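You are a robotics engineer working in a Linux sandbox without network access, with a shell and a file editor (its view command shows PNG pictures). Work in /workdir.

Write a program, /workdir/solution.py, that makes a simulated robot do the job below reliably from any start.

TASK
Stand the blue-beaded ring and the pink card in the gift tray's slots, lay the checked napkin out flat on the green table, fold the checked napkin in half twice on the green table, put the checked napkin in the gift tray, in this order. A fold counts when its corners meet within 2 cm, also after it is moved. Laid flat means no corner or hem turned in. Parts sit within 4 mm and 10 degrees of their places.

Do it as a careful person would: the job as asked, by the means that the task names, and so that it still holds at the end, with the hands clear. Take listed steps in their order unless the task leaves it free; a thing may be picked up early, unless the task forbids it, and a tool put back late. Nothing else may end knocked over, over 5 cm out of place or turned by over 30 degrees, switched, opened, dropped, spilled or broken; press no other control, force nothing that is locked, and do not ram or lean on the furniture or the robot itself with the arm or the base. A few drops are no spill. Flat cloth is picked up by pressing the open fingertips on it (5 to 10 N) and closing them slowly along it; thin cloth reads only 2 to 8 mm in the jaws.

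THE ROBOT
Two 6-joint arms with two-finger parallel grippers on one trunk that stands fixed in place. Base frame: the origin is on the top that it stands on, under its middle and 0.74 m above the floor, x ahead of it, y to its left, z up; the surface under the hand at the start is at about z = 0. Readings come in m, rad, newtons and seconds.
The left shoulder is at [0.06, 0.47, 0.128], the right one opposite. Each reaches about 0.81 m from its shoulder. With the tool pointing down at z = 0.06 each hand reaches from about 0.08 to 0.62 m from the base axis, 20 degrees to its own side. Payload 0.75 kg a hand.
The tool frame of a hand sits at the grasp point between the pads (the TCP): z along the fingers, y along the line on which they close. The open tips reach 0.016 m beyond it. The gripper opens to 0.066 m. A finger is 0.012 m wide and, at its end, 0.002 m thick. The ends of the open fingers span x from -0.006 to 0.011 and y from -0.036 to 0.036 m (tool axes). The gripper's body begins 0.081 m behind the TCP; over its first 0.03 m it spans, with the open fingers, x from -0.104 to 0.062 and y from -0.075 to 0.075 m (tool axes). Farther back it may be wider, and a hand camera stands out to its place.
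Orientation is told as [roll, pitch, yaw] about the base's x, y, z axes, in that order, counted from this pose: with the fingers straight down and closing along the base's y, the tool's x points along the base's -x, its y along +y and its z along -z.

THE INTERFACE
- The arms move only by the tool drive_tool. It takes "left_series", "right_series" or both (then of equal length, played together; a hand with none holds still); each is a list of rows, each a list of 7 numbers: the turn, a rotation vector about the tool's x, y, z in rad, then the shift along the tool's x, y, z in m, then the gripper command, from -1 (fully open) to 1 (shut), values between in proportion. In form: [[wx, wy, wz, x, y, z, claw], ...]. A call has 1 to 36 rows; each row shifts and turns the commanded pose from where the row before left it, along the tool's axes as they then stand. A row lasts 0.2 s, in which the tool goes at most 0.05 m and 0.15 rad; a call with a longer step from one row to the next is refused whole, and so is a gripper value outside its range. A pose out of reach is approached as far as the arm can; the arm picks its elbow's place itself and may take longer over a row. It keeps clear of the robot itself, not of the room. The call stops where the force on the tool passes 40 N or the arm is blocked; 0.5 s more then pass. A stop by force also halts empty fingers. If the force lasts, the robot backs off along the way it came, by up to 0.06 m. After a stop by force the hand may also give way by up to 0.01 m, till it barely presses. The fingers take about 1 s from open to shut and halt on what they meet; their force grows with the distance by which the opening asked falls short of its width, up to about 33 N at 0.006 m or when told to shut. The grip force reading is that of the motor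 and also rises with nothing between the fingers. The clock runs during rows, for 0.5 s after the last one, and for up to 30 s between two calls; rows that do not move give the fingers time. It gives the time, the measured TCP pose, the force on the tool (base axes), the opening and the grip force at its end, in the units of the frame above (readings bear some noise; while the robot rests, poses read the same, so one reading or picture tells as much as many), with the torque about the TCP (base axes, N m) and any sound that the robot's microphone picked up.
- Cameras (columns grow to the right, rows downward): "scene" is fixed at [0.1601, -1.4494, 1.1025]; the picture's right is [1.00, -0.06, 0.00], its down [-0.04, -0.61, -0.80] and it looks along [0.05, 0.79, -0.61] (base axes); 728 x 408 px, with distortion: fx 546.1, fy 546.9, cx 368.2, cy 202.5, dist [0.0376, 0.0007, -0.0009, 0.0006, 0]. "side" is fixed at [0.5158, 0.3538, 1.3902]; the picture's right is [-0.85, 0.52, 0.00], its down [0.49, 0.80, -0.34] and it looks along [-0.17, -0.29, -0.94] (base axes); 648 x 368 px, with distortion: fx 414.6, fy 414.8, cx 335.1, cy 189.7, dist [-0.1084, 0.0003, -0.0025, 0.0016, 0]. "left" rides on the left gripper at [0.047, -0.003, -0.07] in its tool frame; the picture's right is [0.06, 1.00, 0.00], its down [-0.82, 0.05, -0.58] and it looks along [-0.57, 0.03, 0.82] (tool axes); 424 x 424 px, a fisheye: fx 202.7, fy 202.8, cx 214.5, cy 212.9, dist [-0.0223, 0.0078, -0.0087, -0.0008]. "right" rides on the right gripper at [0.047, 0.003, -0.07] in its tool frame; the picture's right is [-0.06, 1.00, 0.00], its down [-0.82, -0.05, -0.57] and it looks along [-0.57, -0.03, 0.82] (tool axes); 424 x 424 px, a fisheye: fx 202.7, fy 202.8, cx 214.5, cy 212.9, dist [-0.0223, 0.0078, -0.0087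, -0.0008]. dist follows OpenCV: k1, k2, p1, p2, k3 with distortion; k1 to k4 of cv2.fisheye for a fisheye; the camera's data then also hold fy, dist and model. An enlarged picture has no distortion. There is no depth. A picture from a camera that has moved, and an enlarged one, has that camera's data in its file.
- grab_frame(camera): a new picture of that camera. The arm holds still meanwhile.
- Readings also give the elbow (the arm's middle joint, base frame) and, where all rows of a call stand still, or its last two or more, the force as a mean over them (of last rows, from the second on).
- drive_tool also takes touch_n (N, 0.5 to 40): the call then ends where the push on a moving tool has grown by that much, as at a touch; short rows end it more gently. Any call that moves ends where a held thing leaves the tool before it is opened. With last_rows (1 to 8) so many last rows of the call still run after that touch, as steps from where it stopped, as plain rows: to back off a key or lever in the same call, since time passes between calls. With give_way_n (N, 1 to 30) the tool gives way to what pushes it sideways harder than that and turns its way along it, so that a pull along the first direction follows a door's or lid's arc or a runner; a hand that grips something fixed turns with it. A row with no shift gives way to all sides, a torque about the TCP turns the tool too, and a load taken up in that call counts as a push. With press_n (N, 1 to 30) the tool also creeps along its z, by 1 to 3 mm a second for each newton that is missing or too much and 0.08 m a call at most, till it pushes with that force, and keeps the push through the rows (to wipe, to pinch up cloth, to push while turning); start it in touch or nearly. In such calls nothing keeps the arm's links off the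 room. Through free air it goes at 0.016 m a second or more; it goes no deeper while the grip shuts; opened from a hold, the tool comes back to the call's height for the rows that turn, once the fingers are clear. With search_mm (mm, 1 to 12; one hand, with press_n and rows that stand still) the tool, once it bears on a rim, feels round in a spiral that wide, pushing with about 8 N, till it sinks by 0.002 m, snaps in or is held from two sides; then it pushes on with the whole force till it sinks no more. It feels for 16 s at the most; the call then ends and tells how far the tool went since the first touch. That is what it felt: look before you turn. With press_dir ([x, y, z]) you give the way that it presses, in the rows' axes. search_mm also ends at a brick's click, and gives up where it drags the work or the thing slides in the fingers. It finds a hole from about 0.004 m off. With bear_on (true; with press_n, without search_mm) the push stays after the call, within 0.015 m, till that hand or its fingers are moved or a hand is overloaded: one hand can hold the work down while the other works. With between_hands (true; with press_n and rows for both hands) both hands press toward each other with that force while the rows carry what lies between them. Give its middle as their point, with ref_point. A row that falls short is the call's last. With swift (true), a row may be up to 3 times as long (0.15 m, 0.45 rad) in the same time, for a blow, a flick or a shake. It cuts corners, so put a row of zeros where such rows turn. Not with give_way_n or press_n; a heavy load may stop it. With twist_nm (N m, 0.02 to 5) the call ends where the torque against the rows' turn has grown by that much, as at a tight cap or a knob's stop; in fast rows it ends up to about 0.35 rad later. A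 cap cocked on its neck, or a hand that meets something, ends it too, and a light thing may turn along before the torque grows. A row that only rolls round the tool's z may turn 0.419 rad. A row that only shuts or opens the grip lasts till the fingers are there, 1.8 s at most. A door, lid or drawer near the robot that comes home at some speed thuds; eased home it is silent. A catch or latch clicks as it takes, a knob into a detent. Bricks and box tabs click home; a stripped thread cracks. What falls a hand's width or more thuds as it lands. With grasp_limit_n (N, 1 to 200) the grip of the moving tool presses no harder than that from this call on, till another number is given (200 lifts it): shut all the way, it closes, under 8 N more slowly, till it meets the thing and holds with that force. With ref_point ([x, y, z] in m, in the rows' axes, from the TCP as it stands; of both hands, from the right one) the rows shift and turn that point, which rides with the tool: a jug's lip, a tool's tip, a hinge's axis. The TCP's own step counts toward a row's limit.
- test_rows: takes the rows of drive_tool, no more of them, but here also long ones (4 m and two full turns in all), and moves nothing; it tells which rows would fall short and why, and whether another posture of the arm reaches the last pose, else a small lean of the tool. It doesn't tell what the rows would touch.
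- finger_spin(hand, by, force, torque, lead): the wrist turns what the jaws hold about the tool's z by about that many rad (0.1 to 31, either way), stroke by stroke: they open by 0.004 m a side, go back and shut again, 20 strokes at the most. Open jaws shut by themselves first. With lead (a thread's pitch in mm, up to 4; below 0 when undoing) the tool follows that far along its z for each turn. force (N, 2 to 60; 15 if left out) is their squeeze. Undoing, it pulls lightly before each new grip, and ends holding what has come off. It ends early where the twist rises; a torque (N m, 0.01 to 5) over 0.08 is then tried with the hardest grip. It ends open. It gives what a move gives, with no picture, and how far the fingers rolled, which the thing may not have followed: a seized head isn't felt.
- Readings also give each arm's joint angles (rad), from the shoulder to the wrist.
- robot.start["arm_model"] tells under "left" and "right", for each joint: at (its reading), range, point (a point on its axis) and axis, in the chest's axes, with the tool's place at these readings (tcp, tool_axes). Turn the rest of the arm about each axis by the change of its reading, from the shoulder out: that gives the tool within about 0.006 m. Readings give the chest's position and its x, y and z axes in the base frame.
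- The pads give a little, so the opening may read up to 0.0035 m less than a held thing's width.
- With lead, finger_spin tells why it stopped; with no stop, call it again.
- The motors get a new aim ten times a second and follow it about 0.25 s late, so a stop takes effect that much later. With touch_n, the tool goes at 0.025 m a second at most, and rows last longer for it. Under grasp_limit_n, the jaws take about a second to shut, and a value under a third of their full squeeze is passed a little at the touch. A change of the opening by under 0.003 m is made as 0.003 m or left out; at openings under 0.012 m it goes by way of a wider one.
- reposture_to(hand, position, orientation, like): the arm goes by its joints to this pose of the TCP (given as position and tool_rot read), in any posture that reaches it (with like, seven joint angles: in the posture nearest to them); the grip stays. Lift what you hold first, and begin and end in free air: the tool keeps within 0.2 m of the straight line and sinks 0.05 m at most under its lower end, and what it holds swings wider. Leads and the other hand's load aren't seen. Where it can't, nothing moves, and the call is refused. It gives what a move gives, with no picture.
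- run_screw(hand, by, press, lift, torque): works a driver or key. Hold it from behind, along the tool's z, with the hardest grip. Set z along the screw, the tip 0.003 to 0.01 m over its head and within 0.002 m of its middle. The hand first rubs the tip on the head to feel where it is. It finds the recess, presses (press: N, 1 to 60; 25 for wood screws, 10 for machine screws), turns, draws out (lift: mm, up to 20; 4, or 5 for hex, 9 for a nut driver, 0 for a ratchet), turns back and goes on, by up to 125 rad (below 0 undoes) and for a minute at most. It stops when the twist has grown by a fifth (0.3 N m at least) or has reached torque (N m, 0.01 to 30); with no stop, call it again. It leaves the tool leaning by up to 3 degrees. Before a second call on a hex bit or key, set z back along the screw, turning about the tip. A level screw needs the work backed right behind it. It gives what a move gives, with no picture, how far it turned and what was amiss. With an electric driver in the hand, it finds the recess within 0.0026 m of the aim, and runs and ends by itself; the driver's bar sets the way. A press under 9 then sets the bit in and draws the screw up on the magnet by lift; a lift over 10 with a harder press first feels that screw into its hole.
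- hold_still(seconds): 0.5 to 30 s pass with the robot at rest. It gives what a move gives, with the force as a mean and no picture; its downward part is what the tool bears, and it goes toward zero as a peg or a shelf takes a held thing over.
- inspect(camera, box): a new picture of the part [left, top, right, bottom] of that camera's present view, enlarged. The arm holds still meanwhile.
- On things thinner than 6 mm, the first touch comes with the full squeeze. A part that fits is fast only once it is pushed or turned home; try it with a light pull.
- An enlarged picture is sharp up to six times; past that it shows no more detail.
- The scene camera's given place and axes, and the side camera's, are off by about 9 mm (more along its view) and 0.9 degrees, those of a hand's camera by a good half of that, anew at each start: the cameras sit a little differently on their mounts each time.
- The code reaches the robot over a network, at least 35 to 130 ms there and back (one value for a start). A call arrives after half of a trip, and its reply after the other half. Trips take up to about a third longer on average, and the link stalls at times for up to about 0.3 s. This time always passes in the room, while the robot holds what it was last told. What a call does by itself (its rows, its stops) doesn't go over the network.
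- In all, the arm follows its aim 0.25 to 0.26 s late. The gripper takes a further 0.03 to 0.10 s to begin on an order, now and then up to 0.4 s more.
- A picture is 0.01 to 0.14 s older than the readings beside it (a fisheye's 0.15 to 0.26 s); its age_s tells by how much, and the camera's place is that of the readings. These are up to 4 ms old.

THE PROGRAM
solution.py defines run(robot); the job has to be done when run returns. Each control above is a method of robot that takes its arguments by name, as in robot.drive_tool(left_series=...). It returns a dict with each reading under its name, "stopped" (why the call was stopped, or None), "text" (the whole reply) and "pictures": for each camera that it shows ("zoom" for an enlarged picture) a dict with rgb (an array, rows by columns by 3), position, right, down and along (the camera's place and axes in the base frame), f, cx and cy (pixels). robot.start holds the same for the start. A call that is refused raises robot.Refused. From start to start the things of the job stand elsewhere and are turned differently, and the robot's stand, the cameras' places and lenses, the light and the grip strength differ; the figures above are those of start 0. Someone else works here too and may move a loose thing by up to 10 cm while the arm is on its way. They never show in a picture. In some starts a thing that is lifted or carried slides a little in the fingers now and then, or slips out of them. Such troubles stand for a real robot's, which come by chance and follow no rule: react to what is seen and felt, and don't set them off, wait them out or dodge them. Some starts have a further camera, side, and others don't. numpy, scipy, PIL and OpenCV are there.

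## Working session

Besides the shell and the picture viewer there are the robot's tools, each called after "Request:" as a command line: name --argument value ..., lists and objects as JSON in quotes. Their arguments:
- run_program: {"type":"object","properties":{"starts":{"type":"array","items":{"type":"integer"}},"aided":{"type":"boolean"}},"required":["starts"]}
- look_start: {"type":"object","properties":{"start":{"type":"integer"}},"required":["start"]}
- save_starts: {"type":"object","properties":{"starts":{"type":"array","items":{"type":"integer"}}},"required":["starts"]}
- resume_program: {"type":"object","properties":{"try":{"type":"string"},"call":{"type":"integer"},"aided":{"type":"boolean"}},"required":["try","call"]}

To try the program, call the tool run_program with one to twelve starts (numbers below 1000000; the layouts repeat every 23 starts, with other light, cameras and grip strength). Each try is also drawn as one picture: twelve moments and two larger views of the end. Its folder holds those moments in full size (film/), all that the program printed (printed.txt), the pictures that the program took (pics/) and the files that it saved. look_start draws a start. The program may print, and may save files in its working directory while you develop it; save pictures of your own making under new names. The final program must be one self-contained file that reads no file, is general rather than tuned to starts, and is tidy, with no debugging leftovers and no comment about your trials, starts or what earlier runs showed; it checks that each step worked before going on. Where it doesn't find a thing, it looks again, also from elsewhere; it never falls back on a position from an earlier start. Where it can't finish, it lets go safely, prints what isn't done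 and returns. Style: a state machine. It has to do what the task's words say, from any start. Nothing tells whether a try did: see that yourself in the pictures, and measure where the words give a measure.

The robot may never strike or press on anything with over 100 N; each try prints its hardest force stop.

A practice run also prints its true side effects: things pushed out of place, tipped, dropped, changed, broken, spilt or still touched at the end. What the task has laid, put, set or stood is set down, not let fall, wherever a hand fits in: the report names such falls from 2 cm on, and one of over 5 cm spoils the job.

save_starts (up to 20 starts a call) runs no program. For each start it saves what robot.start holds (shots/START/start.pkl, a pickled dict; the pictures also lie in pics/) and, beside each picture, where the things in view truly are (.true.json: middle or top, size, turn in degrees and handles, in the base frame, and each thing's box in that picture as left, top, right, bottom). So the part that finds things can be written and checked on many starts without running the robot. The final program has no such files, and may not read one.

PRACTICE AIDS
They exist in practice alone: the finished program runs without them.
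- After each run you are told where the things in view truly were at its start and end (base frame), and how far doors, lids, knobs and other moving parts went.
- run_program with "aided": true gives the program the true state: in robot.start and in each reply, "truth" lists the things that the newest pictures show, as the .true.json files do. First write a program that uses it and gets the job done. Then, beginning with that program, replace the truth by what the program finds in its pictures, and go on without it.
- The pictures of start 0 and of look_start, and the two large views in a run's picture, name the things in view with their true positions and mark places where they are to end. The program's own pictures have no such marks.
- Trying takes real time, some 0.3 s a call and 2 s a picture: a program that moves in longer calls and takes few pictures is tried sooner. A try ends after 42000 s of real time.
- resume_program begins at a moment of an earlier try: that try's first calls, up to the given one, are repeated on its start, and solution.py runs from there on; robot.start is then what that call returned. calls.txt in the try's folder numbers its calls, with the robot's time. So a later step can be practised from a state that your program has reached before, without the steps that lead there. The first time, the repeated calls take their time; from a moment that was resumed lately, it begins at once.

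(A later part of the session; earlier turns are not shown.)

```bash
cd /workdir; ls; wc -l src/*.py dev/*.py solution.py; cat solution.py
```

```text
dev
mont.py
pics
runs
shots
show_truth.py
solution.py
src
start0
  100 src/a_head.py
  185 src/b_arm.py
  127 src/c_picture.py
  152 src/d_calib.py
  243 src/e_body.py
  180 src/f_map.py
  265 src/g_cloth.py
   75 dev/aided.py
   46 dev/base.py
   58 dev/cam.py
    6 dev/dry.py
   61 dev/edgefit.py
   36 dev/fake.py
   77 dev/fingerfit.py
   17 dev/fric.py
   23 dev/gf2.py
   43 dev/glob_fit.py
   43 dev/harness.py
   25 dev/kin.py
   20 dev/t_cal.py
   11 dev/t_col.py
    9 dev/t_fing.py
    8 dev/t_grain.py
    7 dev/t_map.py
   10 dev/t_plan.py
   19 dev/t_reach.py
    8 dev/t_view.py
   17 dev/test_calib_offline.py
   26 solution.py
 1897 total
import sys; sys.path.insert(0,'/workdir/dev')
from aided import *
import g_cloth
@guarded
def run(robot):
    d,b,(area,centre)=resume(robot,'/workdir/runs/009_start6/it2.pkl'); L,R=b.arms
    def log(tag,arms):
        if tag in('open',):
            for a in arms: keep(d,tag,b.look(a))
        if tag in('taut','laid'): film(d,tag,cams=('scene',),at=[0.36,0,0.15 if tag=='taut' else 0.03])
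    g_cloth.LOG=log
    tv=logged(d,b,'a',[b.look(a) for a in b.arms])
    for it in range(2):
        hem=min(tv.hems()[:4],key=lambda h:(h.grips[0].p+h.grips[1].p)[0]*(1 if it==0 else -1))
        lay=plan_spread(b,hem.grips,tv.middle,BENCH)
        if not pinch(b,lay.poses): return
        print('span',spread(b,lay))
        tv=logged(d,b,f'it{it}',overview(b,BENCH)); print('area',tv.area,tv.quad())
        d.save(f'it{it}',tv.quad())
        if tv.area>0.111: break
    for k,(along,edge,back) in enumerate(((X,np.array([0.24,0,0]),X),(Y,np.array([0.305,-0.07,0]),Y))):
        lay=plan_fold(b,fold_grips(tv.quad()[0],along,0.013+0.005*k),tv.middle,edge,back)
        if not pinch(b,lay.poses): return
        fold(b,lay)
        tv=logged(d,b,f'fold{k}',overview(b,np.array([0.31,0,0]))); print('area',tv.area,tv.quad())
        d.save(f'fold{k}',tv.quad())
```

```bash
cd /workdir; cat src/a_head.py src/b_arm.py
```

```text
"""Pack the gift tray: ring and card into their slots, napkin spread, folded twice and laid in.

Lengths are in metres and angles in radians, all in the base frame unless a name says otherwise.
A hand's pose has the tool's axes and lies between the fingertips.
"""
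import itertools
from collections import namedtuple

import cv2
import numpy as np
from scipy import ndimage
from scipy.optimize import least_squares
from scipy.spatial.transform import Rotation

X, Y, Z = np.eye(3)
OPEN = 0.066                                # widest opening of the jaws
TIP = np.array([0.0035, 0.0, 0.016])        # middle of the fingertips, in the tool frame
DOWN = np.diag([-1.0, 1.0, -1.0])           # tool axes with the fingers straight down


class Trouble(Exception):
    """A step did not work out."""


# ---------------------------------------------------------------------------- geometry

Pose = namedtuple("Pose", "p R")


def norm(v):
    return np.linalg.norm(v, axis=-1)


def unit(v):
    v = np.asarray(v, float)
    return v / np.maximum(norm(v), 1e-12)[..., None]


def rot(w):
    return cv2.Rodrigues(np.asarray(w, float))[0]


def rotvec(R):
    return Rotation.from_matrix(R).as_rotvec()


def nearest_rotation(M):
    u, _, v = np.linalg.svd(M)
    return u @ v


def wrap(angle, period=2 * np.pi):
    return (angle + period / 2) % period - period / 2


def heading(angle):
    return np.array([np.cos(angle), np.sin(angle), 0.0])


def bearing(v):
    return np.arctan2(v[1], v[0])


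def at_height(p, z):
    return np.array([p[0], p[1], z], float)


def attitude(yaw, lean=0.0, toward=None):
    """Tool axes turned by yaw about the vertical, the fingers leaning toward a bearing."""
    toward = yaw if toward is None else toward
    return rot(lean * heading(toward - np.pi / 2)) @ rot(yaw * Z) @ DOWN


def yaw_of(R):
    """The yaw that attitude() takes to give these axes."""
    M = R @ DOWN
    return np.arctan2(M[1, 0] - M[0, 1], M[0, 0] + M[1, 1])


def compose(a, b):
    """Pose b, told in a's axes, in the frame that a is told in."""
    return Pose(a.p + a.R @ b.p, a.R @ b.R)


def inverse(a):
    return Pose(-a.R.T @ a.p, a.R.T)


def shifted(pose, by):
    return Pose(pose.p + by, pose.R)


def blend(a, b, t):
    return Pose(a.p + (b.p - a.p) * t, rot(rotvec(b.R @ a.R.T) * t) @ a.R)


def rectangle(centre, yaw, size, z):
    """Corners, counter-clockwise, of a level rectangle whose first side runs along yaw."""
    signs = np.array([[-1, -1], [1, -1], [1, 1], [-1, 1]]) * np.asarray(size) / 2
    return at_height(centre, z) + signs @ [heading(yaw), heading(yaw + np.pi / 2)]
from a_head import *

# ---------------------------------------------------------------------------- arms


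class Arm:
    """One arm: its kinematics, the errors of its readings, and what it was last told."""

    JOINTS = [0, 1, 3, 4, 5, 6]
    # Spread of the errors: joint zeros, place and tilt of the base, place and turn of the camera.
    SPREAD = np.array([0.03] * 6 + [0.003] * 3 + [0.003] * 2 + [0.006] * 3 + [0.007] * 3)
    STIFFNESS = np.array([200.0, 400.0, 190.0, 50.0, 50.0, 20.0])       # of the joints, N m per rad
    # Balls that enclose the gripper's body and camera: x, y, z from the fingertips, and radius.
    HAND = np.array([[0.045, 0.0, -0.09, 0.025], [-0.09, 0.0, -0.112, 0.022], [-0.045, 0.0, -0.125, 0.035],
                     [0.0, 0.055, -0.12, 0.03], [0.0, -0.055, -0.12, 0.03], [0.0, 0.0, -0.14, 0.045]])
    FINGER = np.array([[-0.005, 0.016, -0.068, 0.026], [-0.003, 0.011, -0.04, 0.018], [-0.001, 0.005, -0.015, 0.011]])
    SOLID = 16                                                          # so many balls come before the fingers'
    load = np.zeros((0, 4))                                             # balls round what the hand holds

    def __init__(self, start, name):
        self.name = name
        self.side = 1 if name == "left" else -1
        model = start["arm_model"][name]
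        chest, axes = np.array(start["chest position"]), np.array(start["chest axes"])
        self.zero = np.array(model["at"])[self.JOINTS]
        self.limits = np.array(model["range"])[self.JOINTS]
        self.points = np.array(model["point"])[self.JOINTS] @ axes + chest
        self.axes = unit(np.array(model["axis"])[self.JOINTS] @ axes)
        R = nearest_rotation((np.array(model["tool_axes"]) @ axes).T)
        self.tool = Pose(np.array(model["tcp"]) @ axes + chest + R @ TIP, R)
        self.shoulder = self.points[1]
        self.errors = np.zeros(len(self.SPREAD))
        self.read(start)
        self.mount = compose(inverse(self.reading), camera_pose(start["pictures"][name]))
        self.bias, self.push = np.zeros(6), np.zeros(3)
        self.width = OPEN if self.gap > OPEN - 0.003 else self.gap
        self.take_reading_as_command()

    def read(self, reply):
        R = Rotation.from_euler("xyz", reply[self.name + "_tool_rot"]).as_matrix() @ DOWN
        self.reading = Pose(reply[self.name + "_position"] + R @ TIP, R)
        self.q = self.joints_of(self.reading, np.array(reply[self.name + "_joint angles"])[self.JOINTS])
        self.gap = reply[self.name + "_grip_width"]
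        self.force = np.array(reply.get(self.name + "_mean force", reply[self.name + "_force"]))

    def take_reading_as_command(self):
        self.command, self.goal, self.way = self.reading, self.q, np.zeros(6)

    def chain(self, q):
        """Tool pose, and a point and the direction of each joint's axis, at these joint angles."""
        R, t = np.eye(3), np.zeros(3)
        points, axes = np.empty((6, 3)), np.empty((6, 3))
        for j in range(6):
            points[j], axes[j] = R @ self.points[j] + t, R @ self.axes[j]
            R = R @ rot(self.axes[j] * (q[j] - self.zero[j]))
            t = points[j] - R @ self.points[j]
        return Pose(R @ self.tool.p + t, R @ self.tool.R), points, axes

    def invert(self, pose, seed):
        """Joint angles next to the seed that come nearest to a pose, and by how much they miss it."""
        q = np.array(seed, float)
        for _ in range(25):
            (p, R), points, axes = self.chain(q)
            miss = np.r_[pose.p - p, 0.2 * rotvec(pose.R @ R.T)]
            if norm(miss) < 1e-6:
                break
            J = np.r_[np.cross(axes, p - points).T, 0.2 * axes.T]
            step = np.linalg.solve(J.T @ J + 1e-6 * np.eye(6), J.T @ miss)
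            q += step * min(1.0, 0.5 / np.abs(step).max())
        return q, norm(miss)

    def joints_of(self, reading, seed):
        q, miss = self.invert(reading, seed)
        return q if miss < 1e-4 and np.abs(q - seed).max() < 0.005 else np.array(seed)

    def pose_at(self, q, errors=None):
        """Where the tool truly is when the joints read q."""
        e = self.errors if errors is None else errors
        p, R = self.chain(q + e[:6])[0]
        tilt = rot([e[9], e[10], 0.0])
        return Pose(self.shoulder + tilt @ (p - self.shoulder) + e[6:9], tilt @ R)

    def mount_with(self, errors):
        return Pose(self.mount.p + errors[11:14], rot(errors[14:17]) @ self.mount.R)

    def camera_at(self, q, errors=None):
        e = self.errors if errors is None else errors
        return compose(self.pose_at(q, e), self.mount_with(e))

    @property
    def parked(self):
        """Joint angles at which the arm is out of the other one's way."""
        return self.solve(self.upright(np.array([0.34, 0.44 * self.side, 0.24]), -0.5 * self.side))

    @property
    def pose(self):
        return self.pose_at(self.q)

    @property
    def aim(self):
        return self.pose_at(self.goal)

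    def balls(self, q):
        """Centres and radii of balls that enclose the arm, its fingers and its load."""
        (p, R), points, axes = self.chain(q + self.errors[:6])
        shoulder, elbow, wrist = points[[1, 2, 4]]
        knee = elbow + 0.06 * np.sign(self.axes[1] @ np.cross(self.tool.p - self.shoulder, Z)) * unit(
            np.cross(axes[1], elbow - shoulder))
        finger = self.FINGER + [0, self.width / 2, 0, 0]
        hand = np.r_[self.HAND, finger, finger * [1, -1, 1, 1], self.load]
        centres = np.r_[np.linspace(shoulder, knee, 5)[1:], np.linspace(elbow, wrist, 6), p + hand[:, :3] @ R.T]
        return centres, np.r_[[0.045] * 10, hand[:, 3]]

    def posture_for(self, pose):
        """A first guess of the joint angles: elbow up, forearm unrolled, wrist bent down."""
        out = pose.p - 0.216 * pose.R[:, 2] - self.shoulder
        sense = self.axes[0, 2]
        q = np.array([sense * bearing(out), 0.0, 1.5, 0.0, 1.5, 0.0])
        R = self.chain(q)[0].R
        swing = np.cross(R[:, 2], pose.R[:, 2])
        R = rot(unit(swing) * np.arctan2(norm(swing), R[:, 2] @ pose.R[:, 2])) @ R
        q[5] = np.sign(self.axes[5] @ self.tool.R[:, 2]) * rotvec(R.T @ pose.R)[2]
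        return q

    def solve(self, pose, seed=None):
        """The joint readings at which the tool truly has this pose, or None if it can't."""
        e = self.errors
        untilt = rot([-e[9], -e[10], 0.0])
        ideal = Pose(self.shoulder + untilt @ (pose.p - self.shoulder - e[6:9]), untilt @ pose.R)
        q, miss = self.invert(ideal, self.posture_for(ideal) if seed is None else seed + e[:6])
        q -= e[:6]
        if seed is None:
            q[5] = wrap(q[5])
        return q if miss < 1e-4 and self.margin(q) > 0 else None

    def upright(self, tip, yaw, least=0.0):
        """The pose at a point that leans outward no more than the arm needs to reach it."""
        upper, fore, hand = norm(np.diff([self.shoulder, self.points[2], self.points[4], self.tool.p], axis=0))
        out, leans = tip - self.shoulder, np.arange(least, 1.75, 0.02)
        far, high = norm(out[:2]) - hand * np.sin(leans), out[2] + hand * np.cos(leans)
        span = np.hypot(far, high)
        dip = np.arccos(np.clip((span ** 2 + fore ** 2 - upper ** 2) / (2 * span * fore), -1, 1))
        bend = np.pi / 2 - leans + np.arctan2(high, far) - dip
        strain = np.maximum(span - upper - fore + 0.036, 0) * 30 + np.maximum(bend - self.limits[4, 1] + 0.2, 0)
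        return Pose(np.asarray(tip, float), attitude(yaw, leans[np.argmin(strain + 0.3 * leans)], bearing(out)))

    def margin(self, q):
        """How far a posture is from the joints' ends, a straight elbow and a straight wrist."""
        ends = min((q - self.limits[:, 0]).min(), (self.limits[:, 1] - q).min()) - 0.05
        return min(ends, q[2] - 0.4, q[4] - 0.2)

    def lead(self, q):
        """By how much the joints' command has to lead them against sag and friction, and to push."""
        (p, _), points, axes = self.chain(q)
        reach = norm((points[4] - self.shoulder)[:2])
        sag = np.array([0.0, -0.05 * reach, -0.0045, 0.0, -0.0015, 0.0])
        friction = np.array([0.0033, 0.009 + 0.018 * reach, 0.006, 0.0025, 0.003, 0.005])
        return self.bias + sag + self.way * friction + np.cross(axes, p - points) @ self.push / self.STIFFNESS

    def learn(self):
        """At rest in free air: take up what the joints that moved fell short of their goal."""
        self.bias = self.bias + np.clip(self.goal - self.q, -0.02, 0.02) * (np.abs(self.way) == 1)
        self.goal = np.where(np.abs(self.way) == 1, self.q, self.goal)

    def order(self, q, width):
        """The pose to command next, so that the joints go to q, and the gripper's value for this width."""
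        self.way = np.clip(self.way + (q - self.goal) / 0.001, -1, 1)
        self.goal, self.width = q, width
        self.command = self.chain(q + self.lead(q))[0]
        return self.command, 1 - 2 * width / OPEN


def drive_row(old, new, claw):
    shift, turn = compose(inverse(old), new)
    return [float(v) for v in np.r_[rotvec(turn), shift + TIP - turn @ TIP, claw]]


def rows_between(a, b, step, turn):
    """How many rows it takes from one pose to another."""
    return int(max(1, np.ceil(norm(b.p - a.p) / step), np.ceil(norm(rotvec(b.R @ a.R.T)) / turn)))


def camera_pose(data):
    axes = np.array([data["right"], data["down"], data["along"]], float)
    return Pose(np.array(data["position"], float), nearest_rotation(axes.T))
```

```bash
cd /workdir; cat src/e_body.py
```

```text
from d_calib import *

# ---------------------------------------------------------------------------- motion

ROW_SHIFT, ROW_TURN, ROWS = 0.038, 0.125, 36    # longest row that is planned, and rows in a call
CEILING = 0.06                                  # hands that travel keep above this

Box = namedtuple("Box", "centre yaw size top")
Choice = namedtuple("Choice", "cost pose q")


class Stopped(Trouble):
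    """The robot ended a move early."""


class Room:
    """What the arms have to keep clear of. Walls may rise from the table's far and left edges."""

    def __init__(self):
        self.table = np.array([0.0, 0.72, 0.57, 0.07, 0.6])
        self.boxes = {"mast": Box(np.zeros(3), 0.0, (0.1, 0.1), 1.0)}

    def distance(self, points, skip=()):
        """How far points are from the walls and the things on the table."""
        gaps = [self.table[1 + k] - 0.005 - points @ heading(self.table[0] + k * np.pi / 2) for k in (0, 1)]
        for name, box in self.boxes.items():
            if name not in skip:
                local = (points - at_height(box.centre, 0)) @ rot(box.yaw * Z)
                beyond = np.abs(local) - [box.size[0] / 2, box.size[1] / 2, box.top]
                gaps.append(norm(np.maximum(beyond, 0)) + np.minimum(beyond.max(-1), 0))
        return np.min(gaps, axis=0)

    def clearance(self, balls, floor=0.0, skip=()):
        """Least gap of an arm's balls to the room; its fingers may touch the table, but no raised floor."""
        centres, radii = balls
        above = (centres[:, 2] - radii - floor)[:None if floor else Arm.SOLID]
        return min((self.distance(centres, skip) - radii).min(), above.min())


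def gap_between(balls, others):
    return (norm(balls[0][:, None] - others[0]) - balls[1][:, None] - others[1]).min()


class Body:
    """Moves both arms by poses that the hands truly are to have, and takes pictures."""

    def __init__(self, robot):
        self.robot = robot
        self.left, self.right = self.arms = [Arm(robot.start, name) for name in ("left", "right")]
        self.room = Room()
        self.greens = {}

    def other(self, arm):
        return self.right if arm is self.left else self.left

    def note(self, reply):
        for arm in self.arms:
            arm.read(reply)
        return reply

    def synchronise(self, arm):
        """Make the arm's commanded pose known, by sending it to where it is."""
        p, R = arm.reading
        turn = Rotation.from_matrix(R @ DOWN).as_euler("xyz")
        arm.take_reading_as_command()
        self.note(self.robot.reposture_to(hand=arm.name, position=(p - R @ TIP).tolist(),
                                          orientation=turn.tolist(), like=np.insert(arm.q, 2, 0.0).tolist()))

    def clearance(self, postures, floor=0.0, skip=()):
        """Least gap of the arms at these joint angles to the room and to the other arm."""
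        balls = {arm: arm.balls(postures.get(arm, arm.goal)) for arm in self.arms}
        gaps = [self.room.clearance(balls[arm], floor, skip) for arm in postures]
        return min(gaps if "arms" in skip else gaps + [gap_between(*balls.values()) - 0.01])

    def ranked(self, arm, poses, costs=None, skip=()):
        """Those poses that the arm has reach and room for, with their cost and joint angles, easiest first."""
        choices = []
        for pose, cost in zip(poses, np.zeros(len(poses)) if costs is None else costs):
            q = arm.solve(pose)
            room = -1 if q is None else self.room.clearance(arm.balls(q), skip=skip)
            if room > 0.003:
                cost += (np.exp(-room / 0.015) + np.exp(-arm.margin(q) / 0.15) + 0.5 * (1 + pose.R[2, 2])
                         + 0.05 * norm(q - arm.goal) + 0.03 * q[5] ** 2)
                choices.append(Choice(cost, pose, q))
        return sorted(choices, key=lambda choice: choice.cost)

    def play(self, tracks, free=True, **options):
        """Run tracks, each a list of joint angles and openings; a short one waits at its end."""
        series = {arm: [] for arm in tracks}
        for i in range(max(len(track) for track in tracks.values())):
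            steps = {arm: (arm.command, *arm.order(*track[min(i, len(track) - 1)])) for arm, track in tracks.items()}
            parts = max(rows_between(old, new, 0.047, 0.145) for old, new, _ in steps.values())
            for arm, (old, new, claw) in steps.items():
                poses = [blend(old, new, k / parts) for k in range(parts + 1)]
                series[arm] += [drive_row(a, b, claw) for a, b in zip(poses, poses[1:])]
        for first in range(0, max(map(len, series.values())), ROWS):
            reply = self.note(self.robot.drive_tool(
                **{arm.name + "_series": rows[first:first + ROWS] for arm, rows in series.items()}, **options))
            if reply["stopped"] or "approached as far as" in reply["text"]:
                for arm in tracks:
                    arm.push = np.zeros(3)
                    self.synchronise(arm)
                raise Stopped(reply["stopped"] or "a row fell short")
        for arm in tracks if free else ():
            arm.learn()

    def plan(self, paths, starts, step=ROW_SHIFT, skip=()):
        """Joint angles, row by row, that take the hands in straight lines through equally long lists of poses."""
        corners = {arm: [arm.pose_at(starts[arm])] + list(path) for arm, path in paths.items()}
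        least = min(0.0, self.clearance(starts, skip=skip) - 0.002)
        rows = [starts]
        for k in range(min(map(len, paths.values()))):
            count = max(rows_between(*corner[k:k + 2], step, ROW_TURN) for corner in corners.values())
            for t in np.arange(1, count + 1) / count:
                poses = {arm: blend(*corner[k:k + 2], t) for arm, corner in corners.items()}
                rows.append({arm: arm.solve(pose, rows[-1][arm]) for arm, pose in poses.items()})
                if any(q is None for q in rows[-1].values()) or self.clearance(rows[-1], skip=skip) < least:
                    raise Trouble(f"no way through {[pose.p.round(2).tolist() for pose in poses.values()]}")
        return {arm: [row[arm] for row in rows[1:]] for arm in paths}

    def run(self, plans, widths=None, rest=0, **options):
        self.play({arm: [(q, (widths or {}).get(arm, arm.width)) for q in plan + plan[-1:] * rest]
                   for arm, plan in plans.items()}, **options)

    def follow(self, paths, step=ROW_SHIFT, skip=(), **options):
        self.run(self.plan(paths, {arm: arm.goal for arm in paths}, step, skip), **options)

    def move(self, poses, **options):
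        self.follow({arm: [pose] for arm, pose in poses.items()}, **options)

    def swing(self, stops):
        """Joint angles, row by row, that pass through these postures with each joint at an even pace."""
        rows = []
        for a, b in zip(stops, stops[1:]):
            ways = [[arm.pose_at(q) for q in np.linspace(a[arm], b[arm], 7)] for arm in a]
            pace = max(max(norm(v.p - u.p) / ROW_SHIFT, norm(rotvec(v.R @ u.R.T)) / ROW_TURN)
                       for way in ways for u, v in zip(way, way[1:]))
            count = max(1, int(np.ceil(6 * pace)))
            rows += [{arm: a[arm] + (b[arm] - a[arm]) * (i + 1) / count for arm in a} for i in range(count)]
        return rows

    def detours(self, starts, ends):
        """Lists of postures to pass through, the simplest first."""
        def raised(postures, by):
            found = {arm: arm.solve(arm.upright(pose.p + by * Z, yaw_of(pose.R)), q)
                     for arm, q in postures.items() for pose in [arm.pose_at(q)]}
            return {arm: postures[arm] if q is None else q for arm, q in found.items()}

        yield []
        for by in (0.06, 0.15):
            first, last = raised(starts, by), raised(ends, by)
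            yield from ([first], [last], [first, last])
            for arm in starts if len(starts) > 1 else ():
                yield [first, {**first, arm: last[arm]}, last]
        aside = {arm: np.r_[arm.parked[:5], (starts[arm][5] + ends[arm][5]) / 2] for arm in starts}
        for arm in starts:
            yield [first, {**first, arm: aside[arm]}, {**last, arm: aside[arm]}, last]
        yield [first, aside, last]
        rng = np.random.default_rng(0)
        for _ in range(60):
            via = {arm: (first[arm] + last[arm]) / 2 + rng.normal(0, 0.35, 6) * [1, 1, 1, 0.5, 1, 1] for arm in starts}
            if all(arm.margin(q) > 0 for arm, q in via.items()):
                yield from ([via], [first, via, last])

    def travel(self, postures, widths=None, rest=1, skip=()):
        """Take the arms to these joint angles by a way that is well clear of everything."""
        starts = {arm: arm.goal for arm in postures}
        at_start, at_end = (self.clearance(stop, CEILING, skip) - 0.003 for stop in (starts, postures))
        for vias in self.detours(starts, postures):
            rows = self.swing([starts, *vias, postures])
            if all(self.clearance(row, CEILING, skip) > min(0.02, at_start + 0.003 * i,
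                                                            at_end + 0.003 * (len(rows) - 1 - i))
                   for i, row in enumerate(rows)):
                return self.run({arm: [row[arm] for row in rows] for arm in postures}, widths, rest)
        raise Trouble("no free way for the arms")

    def alone(self, arm, q):
        """Postures for this arm at q, with the other one out of the way."""
        return {arm: q, self.other(arm): self.other(arm).parked}

    def settle(self, poses, tolerance=0.001, tries=3, skip=()):
        """Move in free air, and correct till the fingertips are within a tolerance."""
        for _ in range(tries):
            poses = {arm: pose for arm, pose in poses.items() if norm(arm.pose.p - pose.p) > tolerance}
            if poses:
                self.move(poses, rest=1, skip=skip)

    def bear_down(self, arms, force):
        """From just above, lower the fingertips till they sink no more, and press with this force."""
        for arm in arms:
            arm.push = -force * Z
        for _ in range(10):
            heights = {arm: arm.pose.p[2] for arm in arms}
            self.play({arm: [(arm.goal, arm.width)] * 2 for arm in arms}, free=False)
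            arms = [arm for arm in arms if heights[arm] - arm.pose.p[2] > 0.0008]
            if not arms:
                return
            for arm in arms:
                sunk = shifted(arm.chain(arm.goal)[0], (arm.pose.p[2] - heights[arm]) * Z)
                arm.goal = arm.invert(sunk, arm.goal)[0]
        raise Trouble("the fingertips found nothing to bear on")

    def grip(self, widths, pace=None, **options):
        """Set the openings; with a pace, by about so much in each row."""
        count = 1 if pace is None else max(1, int(max(abs(w - arm.width) for arm, w in widths.items()) / pace))
        self.play({arm: [(arm.goal + 0.0003 * ((count - 1 - i) % 2), arm.width + (w - arm.width) * (i + 1) / count)
                         for i in range(count)] for arm, w in widths.items()}, free=False, **options)

    def look(self, arm):
        data = self.robot.grab_frame(camera=arm.name)["pictures"][arm.name]
        return Picture(arm, data, self.greens.get(arm))

    def zoom(self, arm, point, radius):
        """An enlarged picture of a ball around a point."""
        view = View(self.robot.start["pictures"][arm.name], arm.camera_at(arm.q))
        half = view.focal[0] * np.arctan2(radius, norm(point - view.p))
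        box = np.clip(view.project(point) + [[-half], [half]], 0, 2 * view.centre.min())
        data = self.robot.inspect(camera=arm.name, box=[int(v) for v in box.ravel()])["pictures"]["zoom"]
        return Picture(arm, data, self.greens.get(arm))


# Tips' x, y (toward the arm's own side) and z, the tool's yaw (inward) and lean, and the lean's bearing.
SURVEY = {"left": [(0.38, 0.33, 0.24, 0.3, 0.0, 0.3), (0.33, 0.34, 0.18, -0.9, 0.0, 0.0),
                   (0.36, 0.25, 0.16, 0.9, -0.3, 0.9), (0.30, 0.22, 0.20, 2.3, -0.1, 0.9),
                   (0.24, 0.12, 0.17, 2.6, 0.2, 2.0), (0.33, 0.00, 0.20, 1.5, 0.35, 1.2),
                   (0.42, -0.08, 0.15, 1.3, 0.75, 1.0), (0.27, -0.12, 0.16, 1.0, 0.7, 1.2)],
          "right": [(0.36, 0.16, 0.22, 0.9, 0.3, 0.9), (0.27, 0.14, 0.17, 2.4, 0.0, 0.9),
                    (0.26, 0.36, 0.24, 0.0, -0.2, 0.5), (0.38, 0.30, 0.14, -0.7, 0.0, 0.0),
                    (0.31, 0.32, 0.17, 0.9, -0.35, 0.6), (0.45, 0.36, 0.19, 0.1, -0.1, 0.3),
                    (0.33, 0.42, 0.20, -1.4, 0.2, -0.8), (0.42, 0.42, 0.13, 2.0, 0.3, 1.5)]}


def survey(body):
    """Pictures of the table from a round of postures."""
    pictures = []
    for stop in zip(*(SURVEY[arm.name] for arm in body.arms)):
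        postures = {}
        for arm, (x, y, z, yaw, lean, toward) in zip(body.arms, stop):
            postures[arm] = arm.solve(Pose(np.array([x, arm.side * y, z]),
                                           attitude(-arm.side * yaw, lean, -arm.side * toward)))
        body.travel(postures, widths=dict.fromkeys(body.arms, OPEN))
        pictures += [body.look(arm) for arm in body.arms]
    return pictures
```

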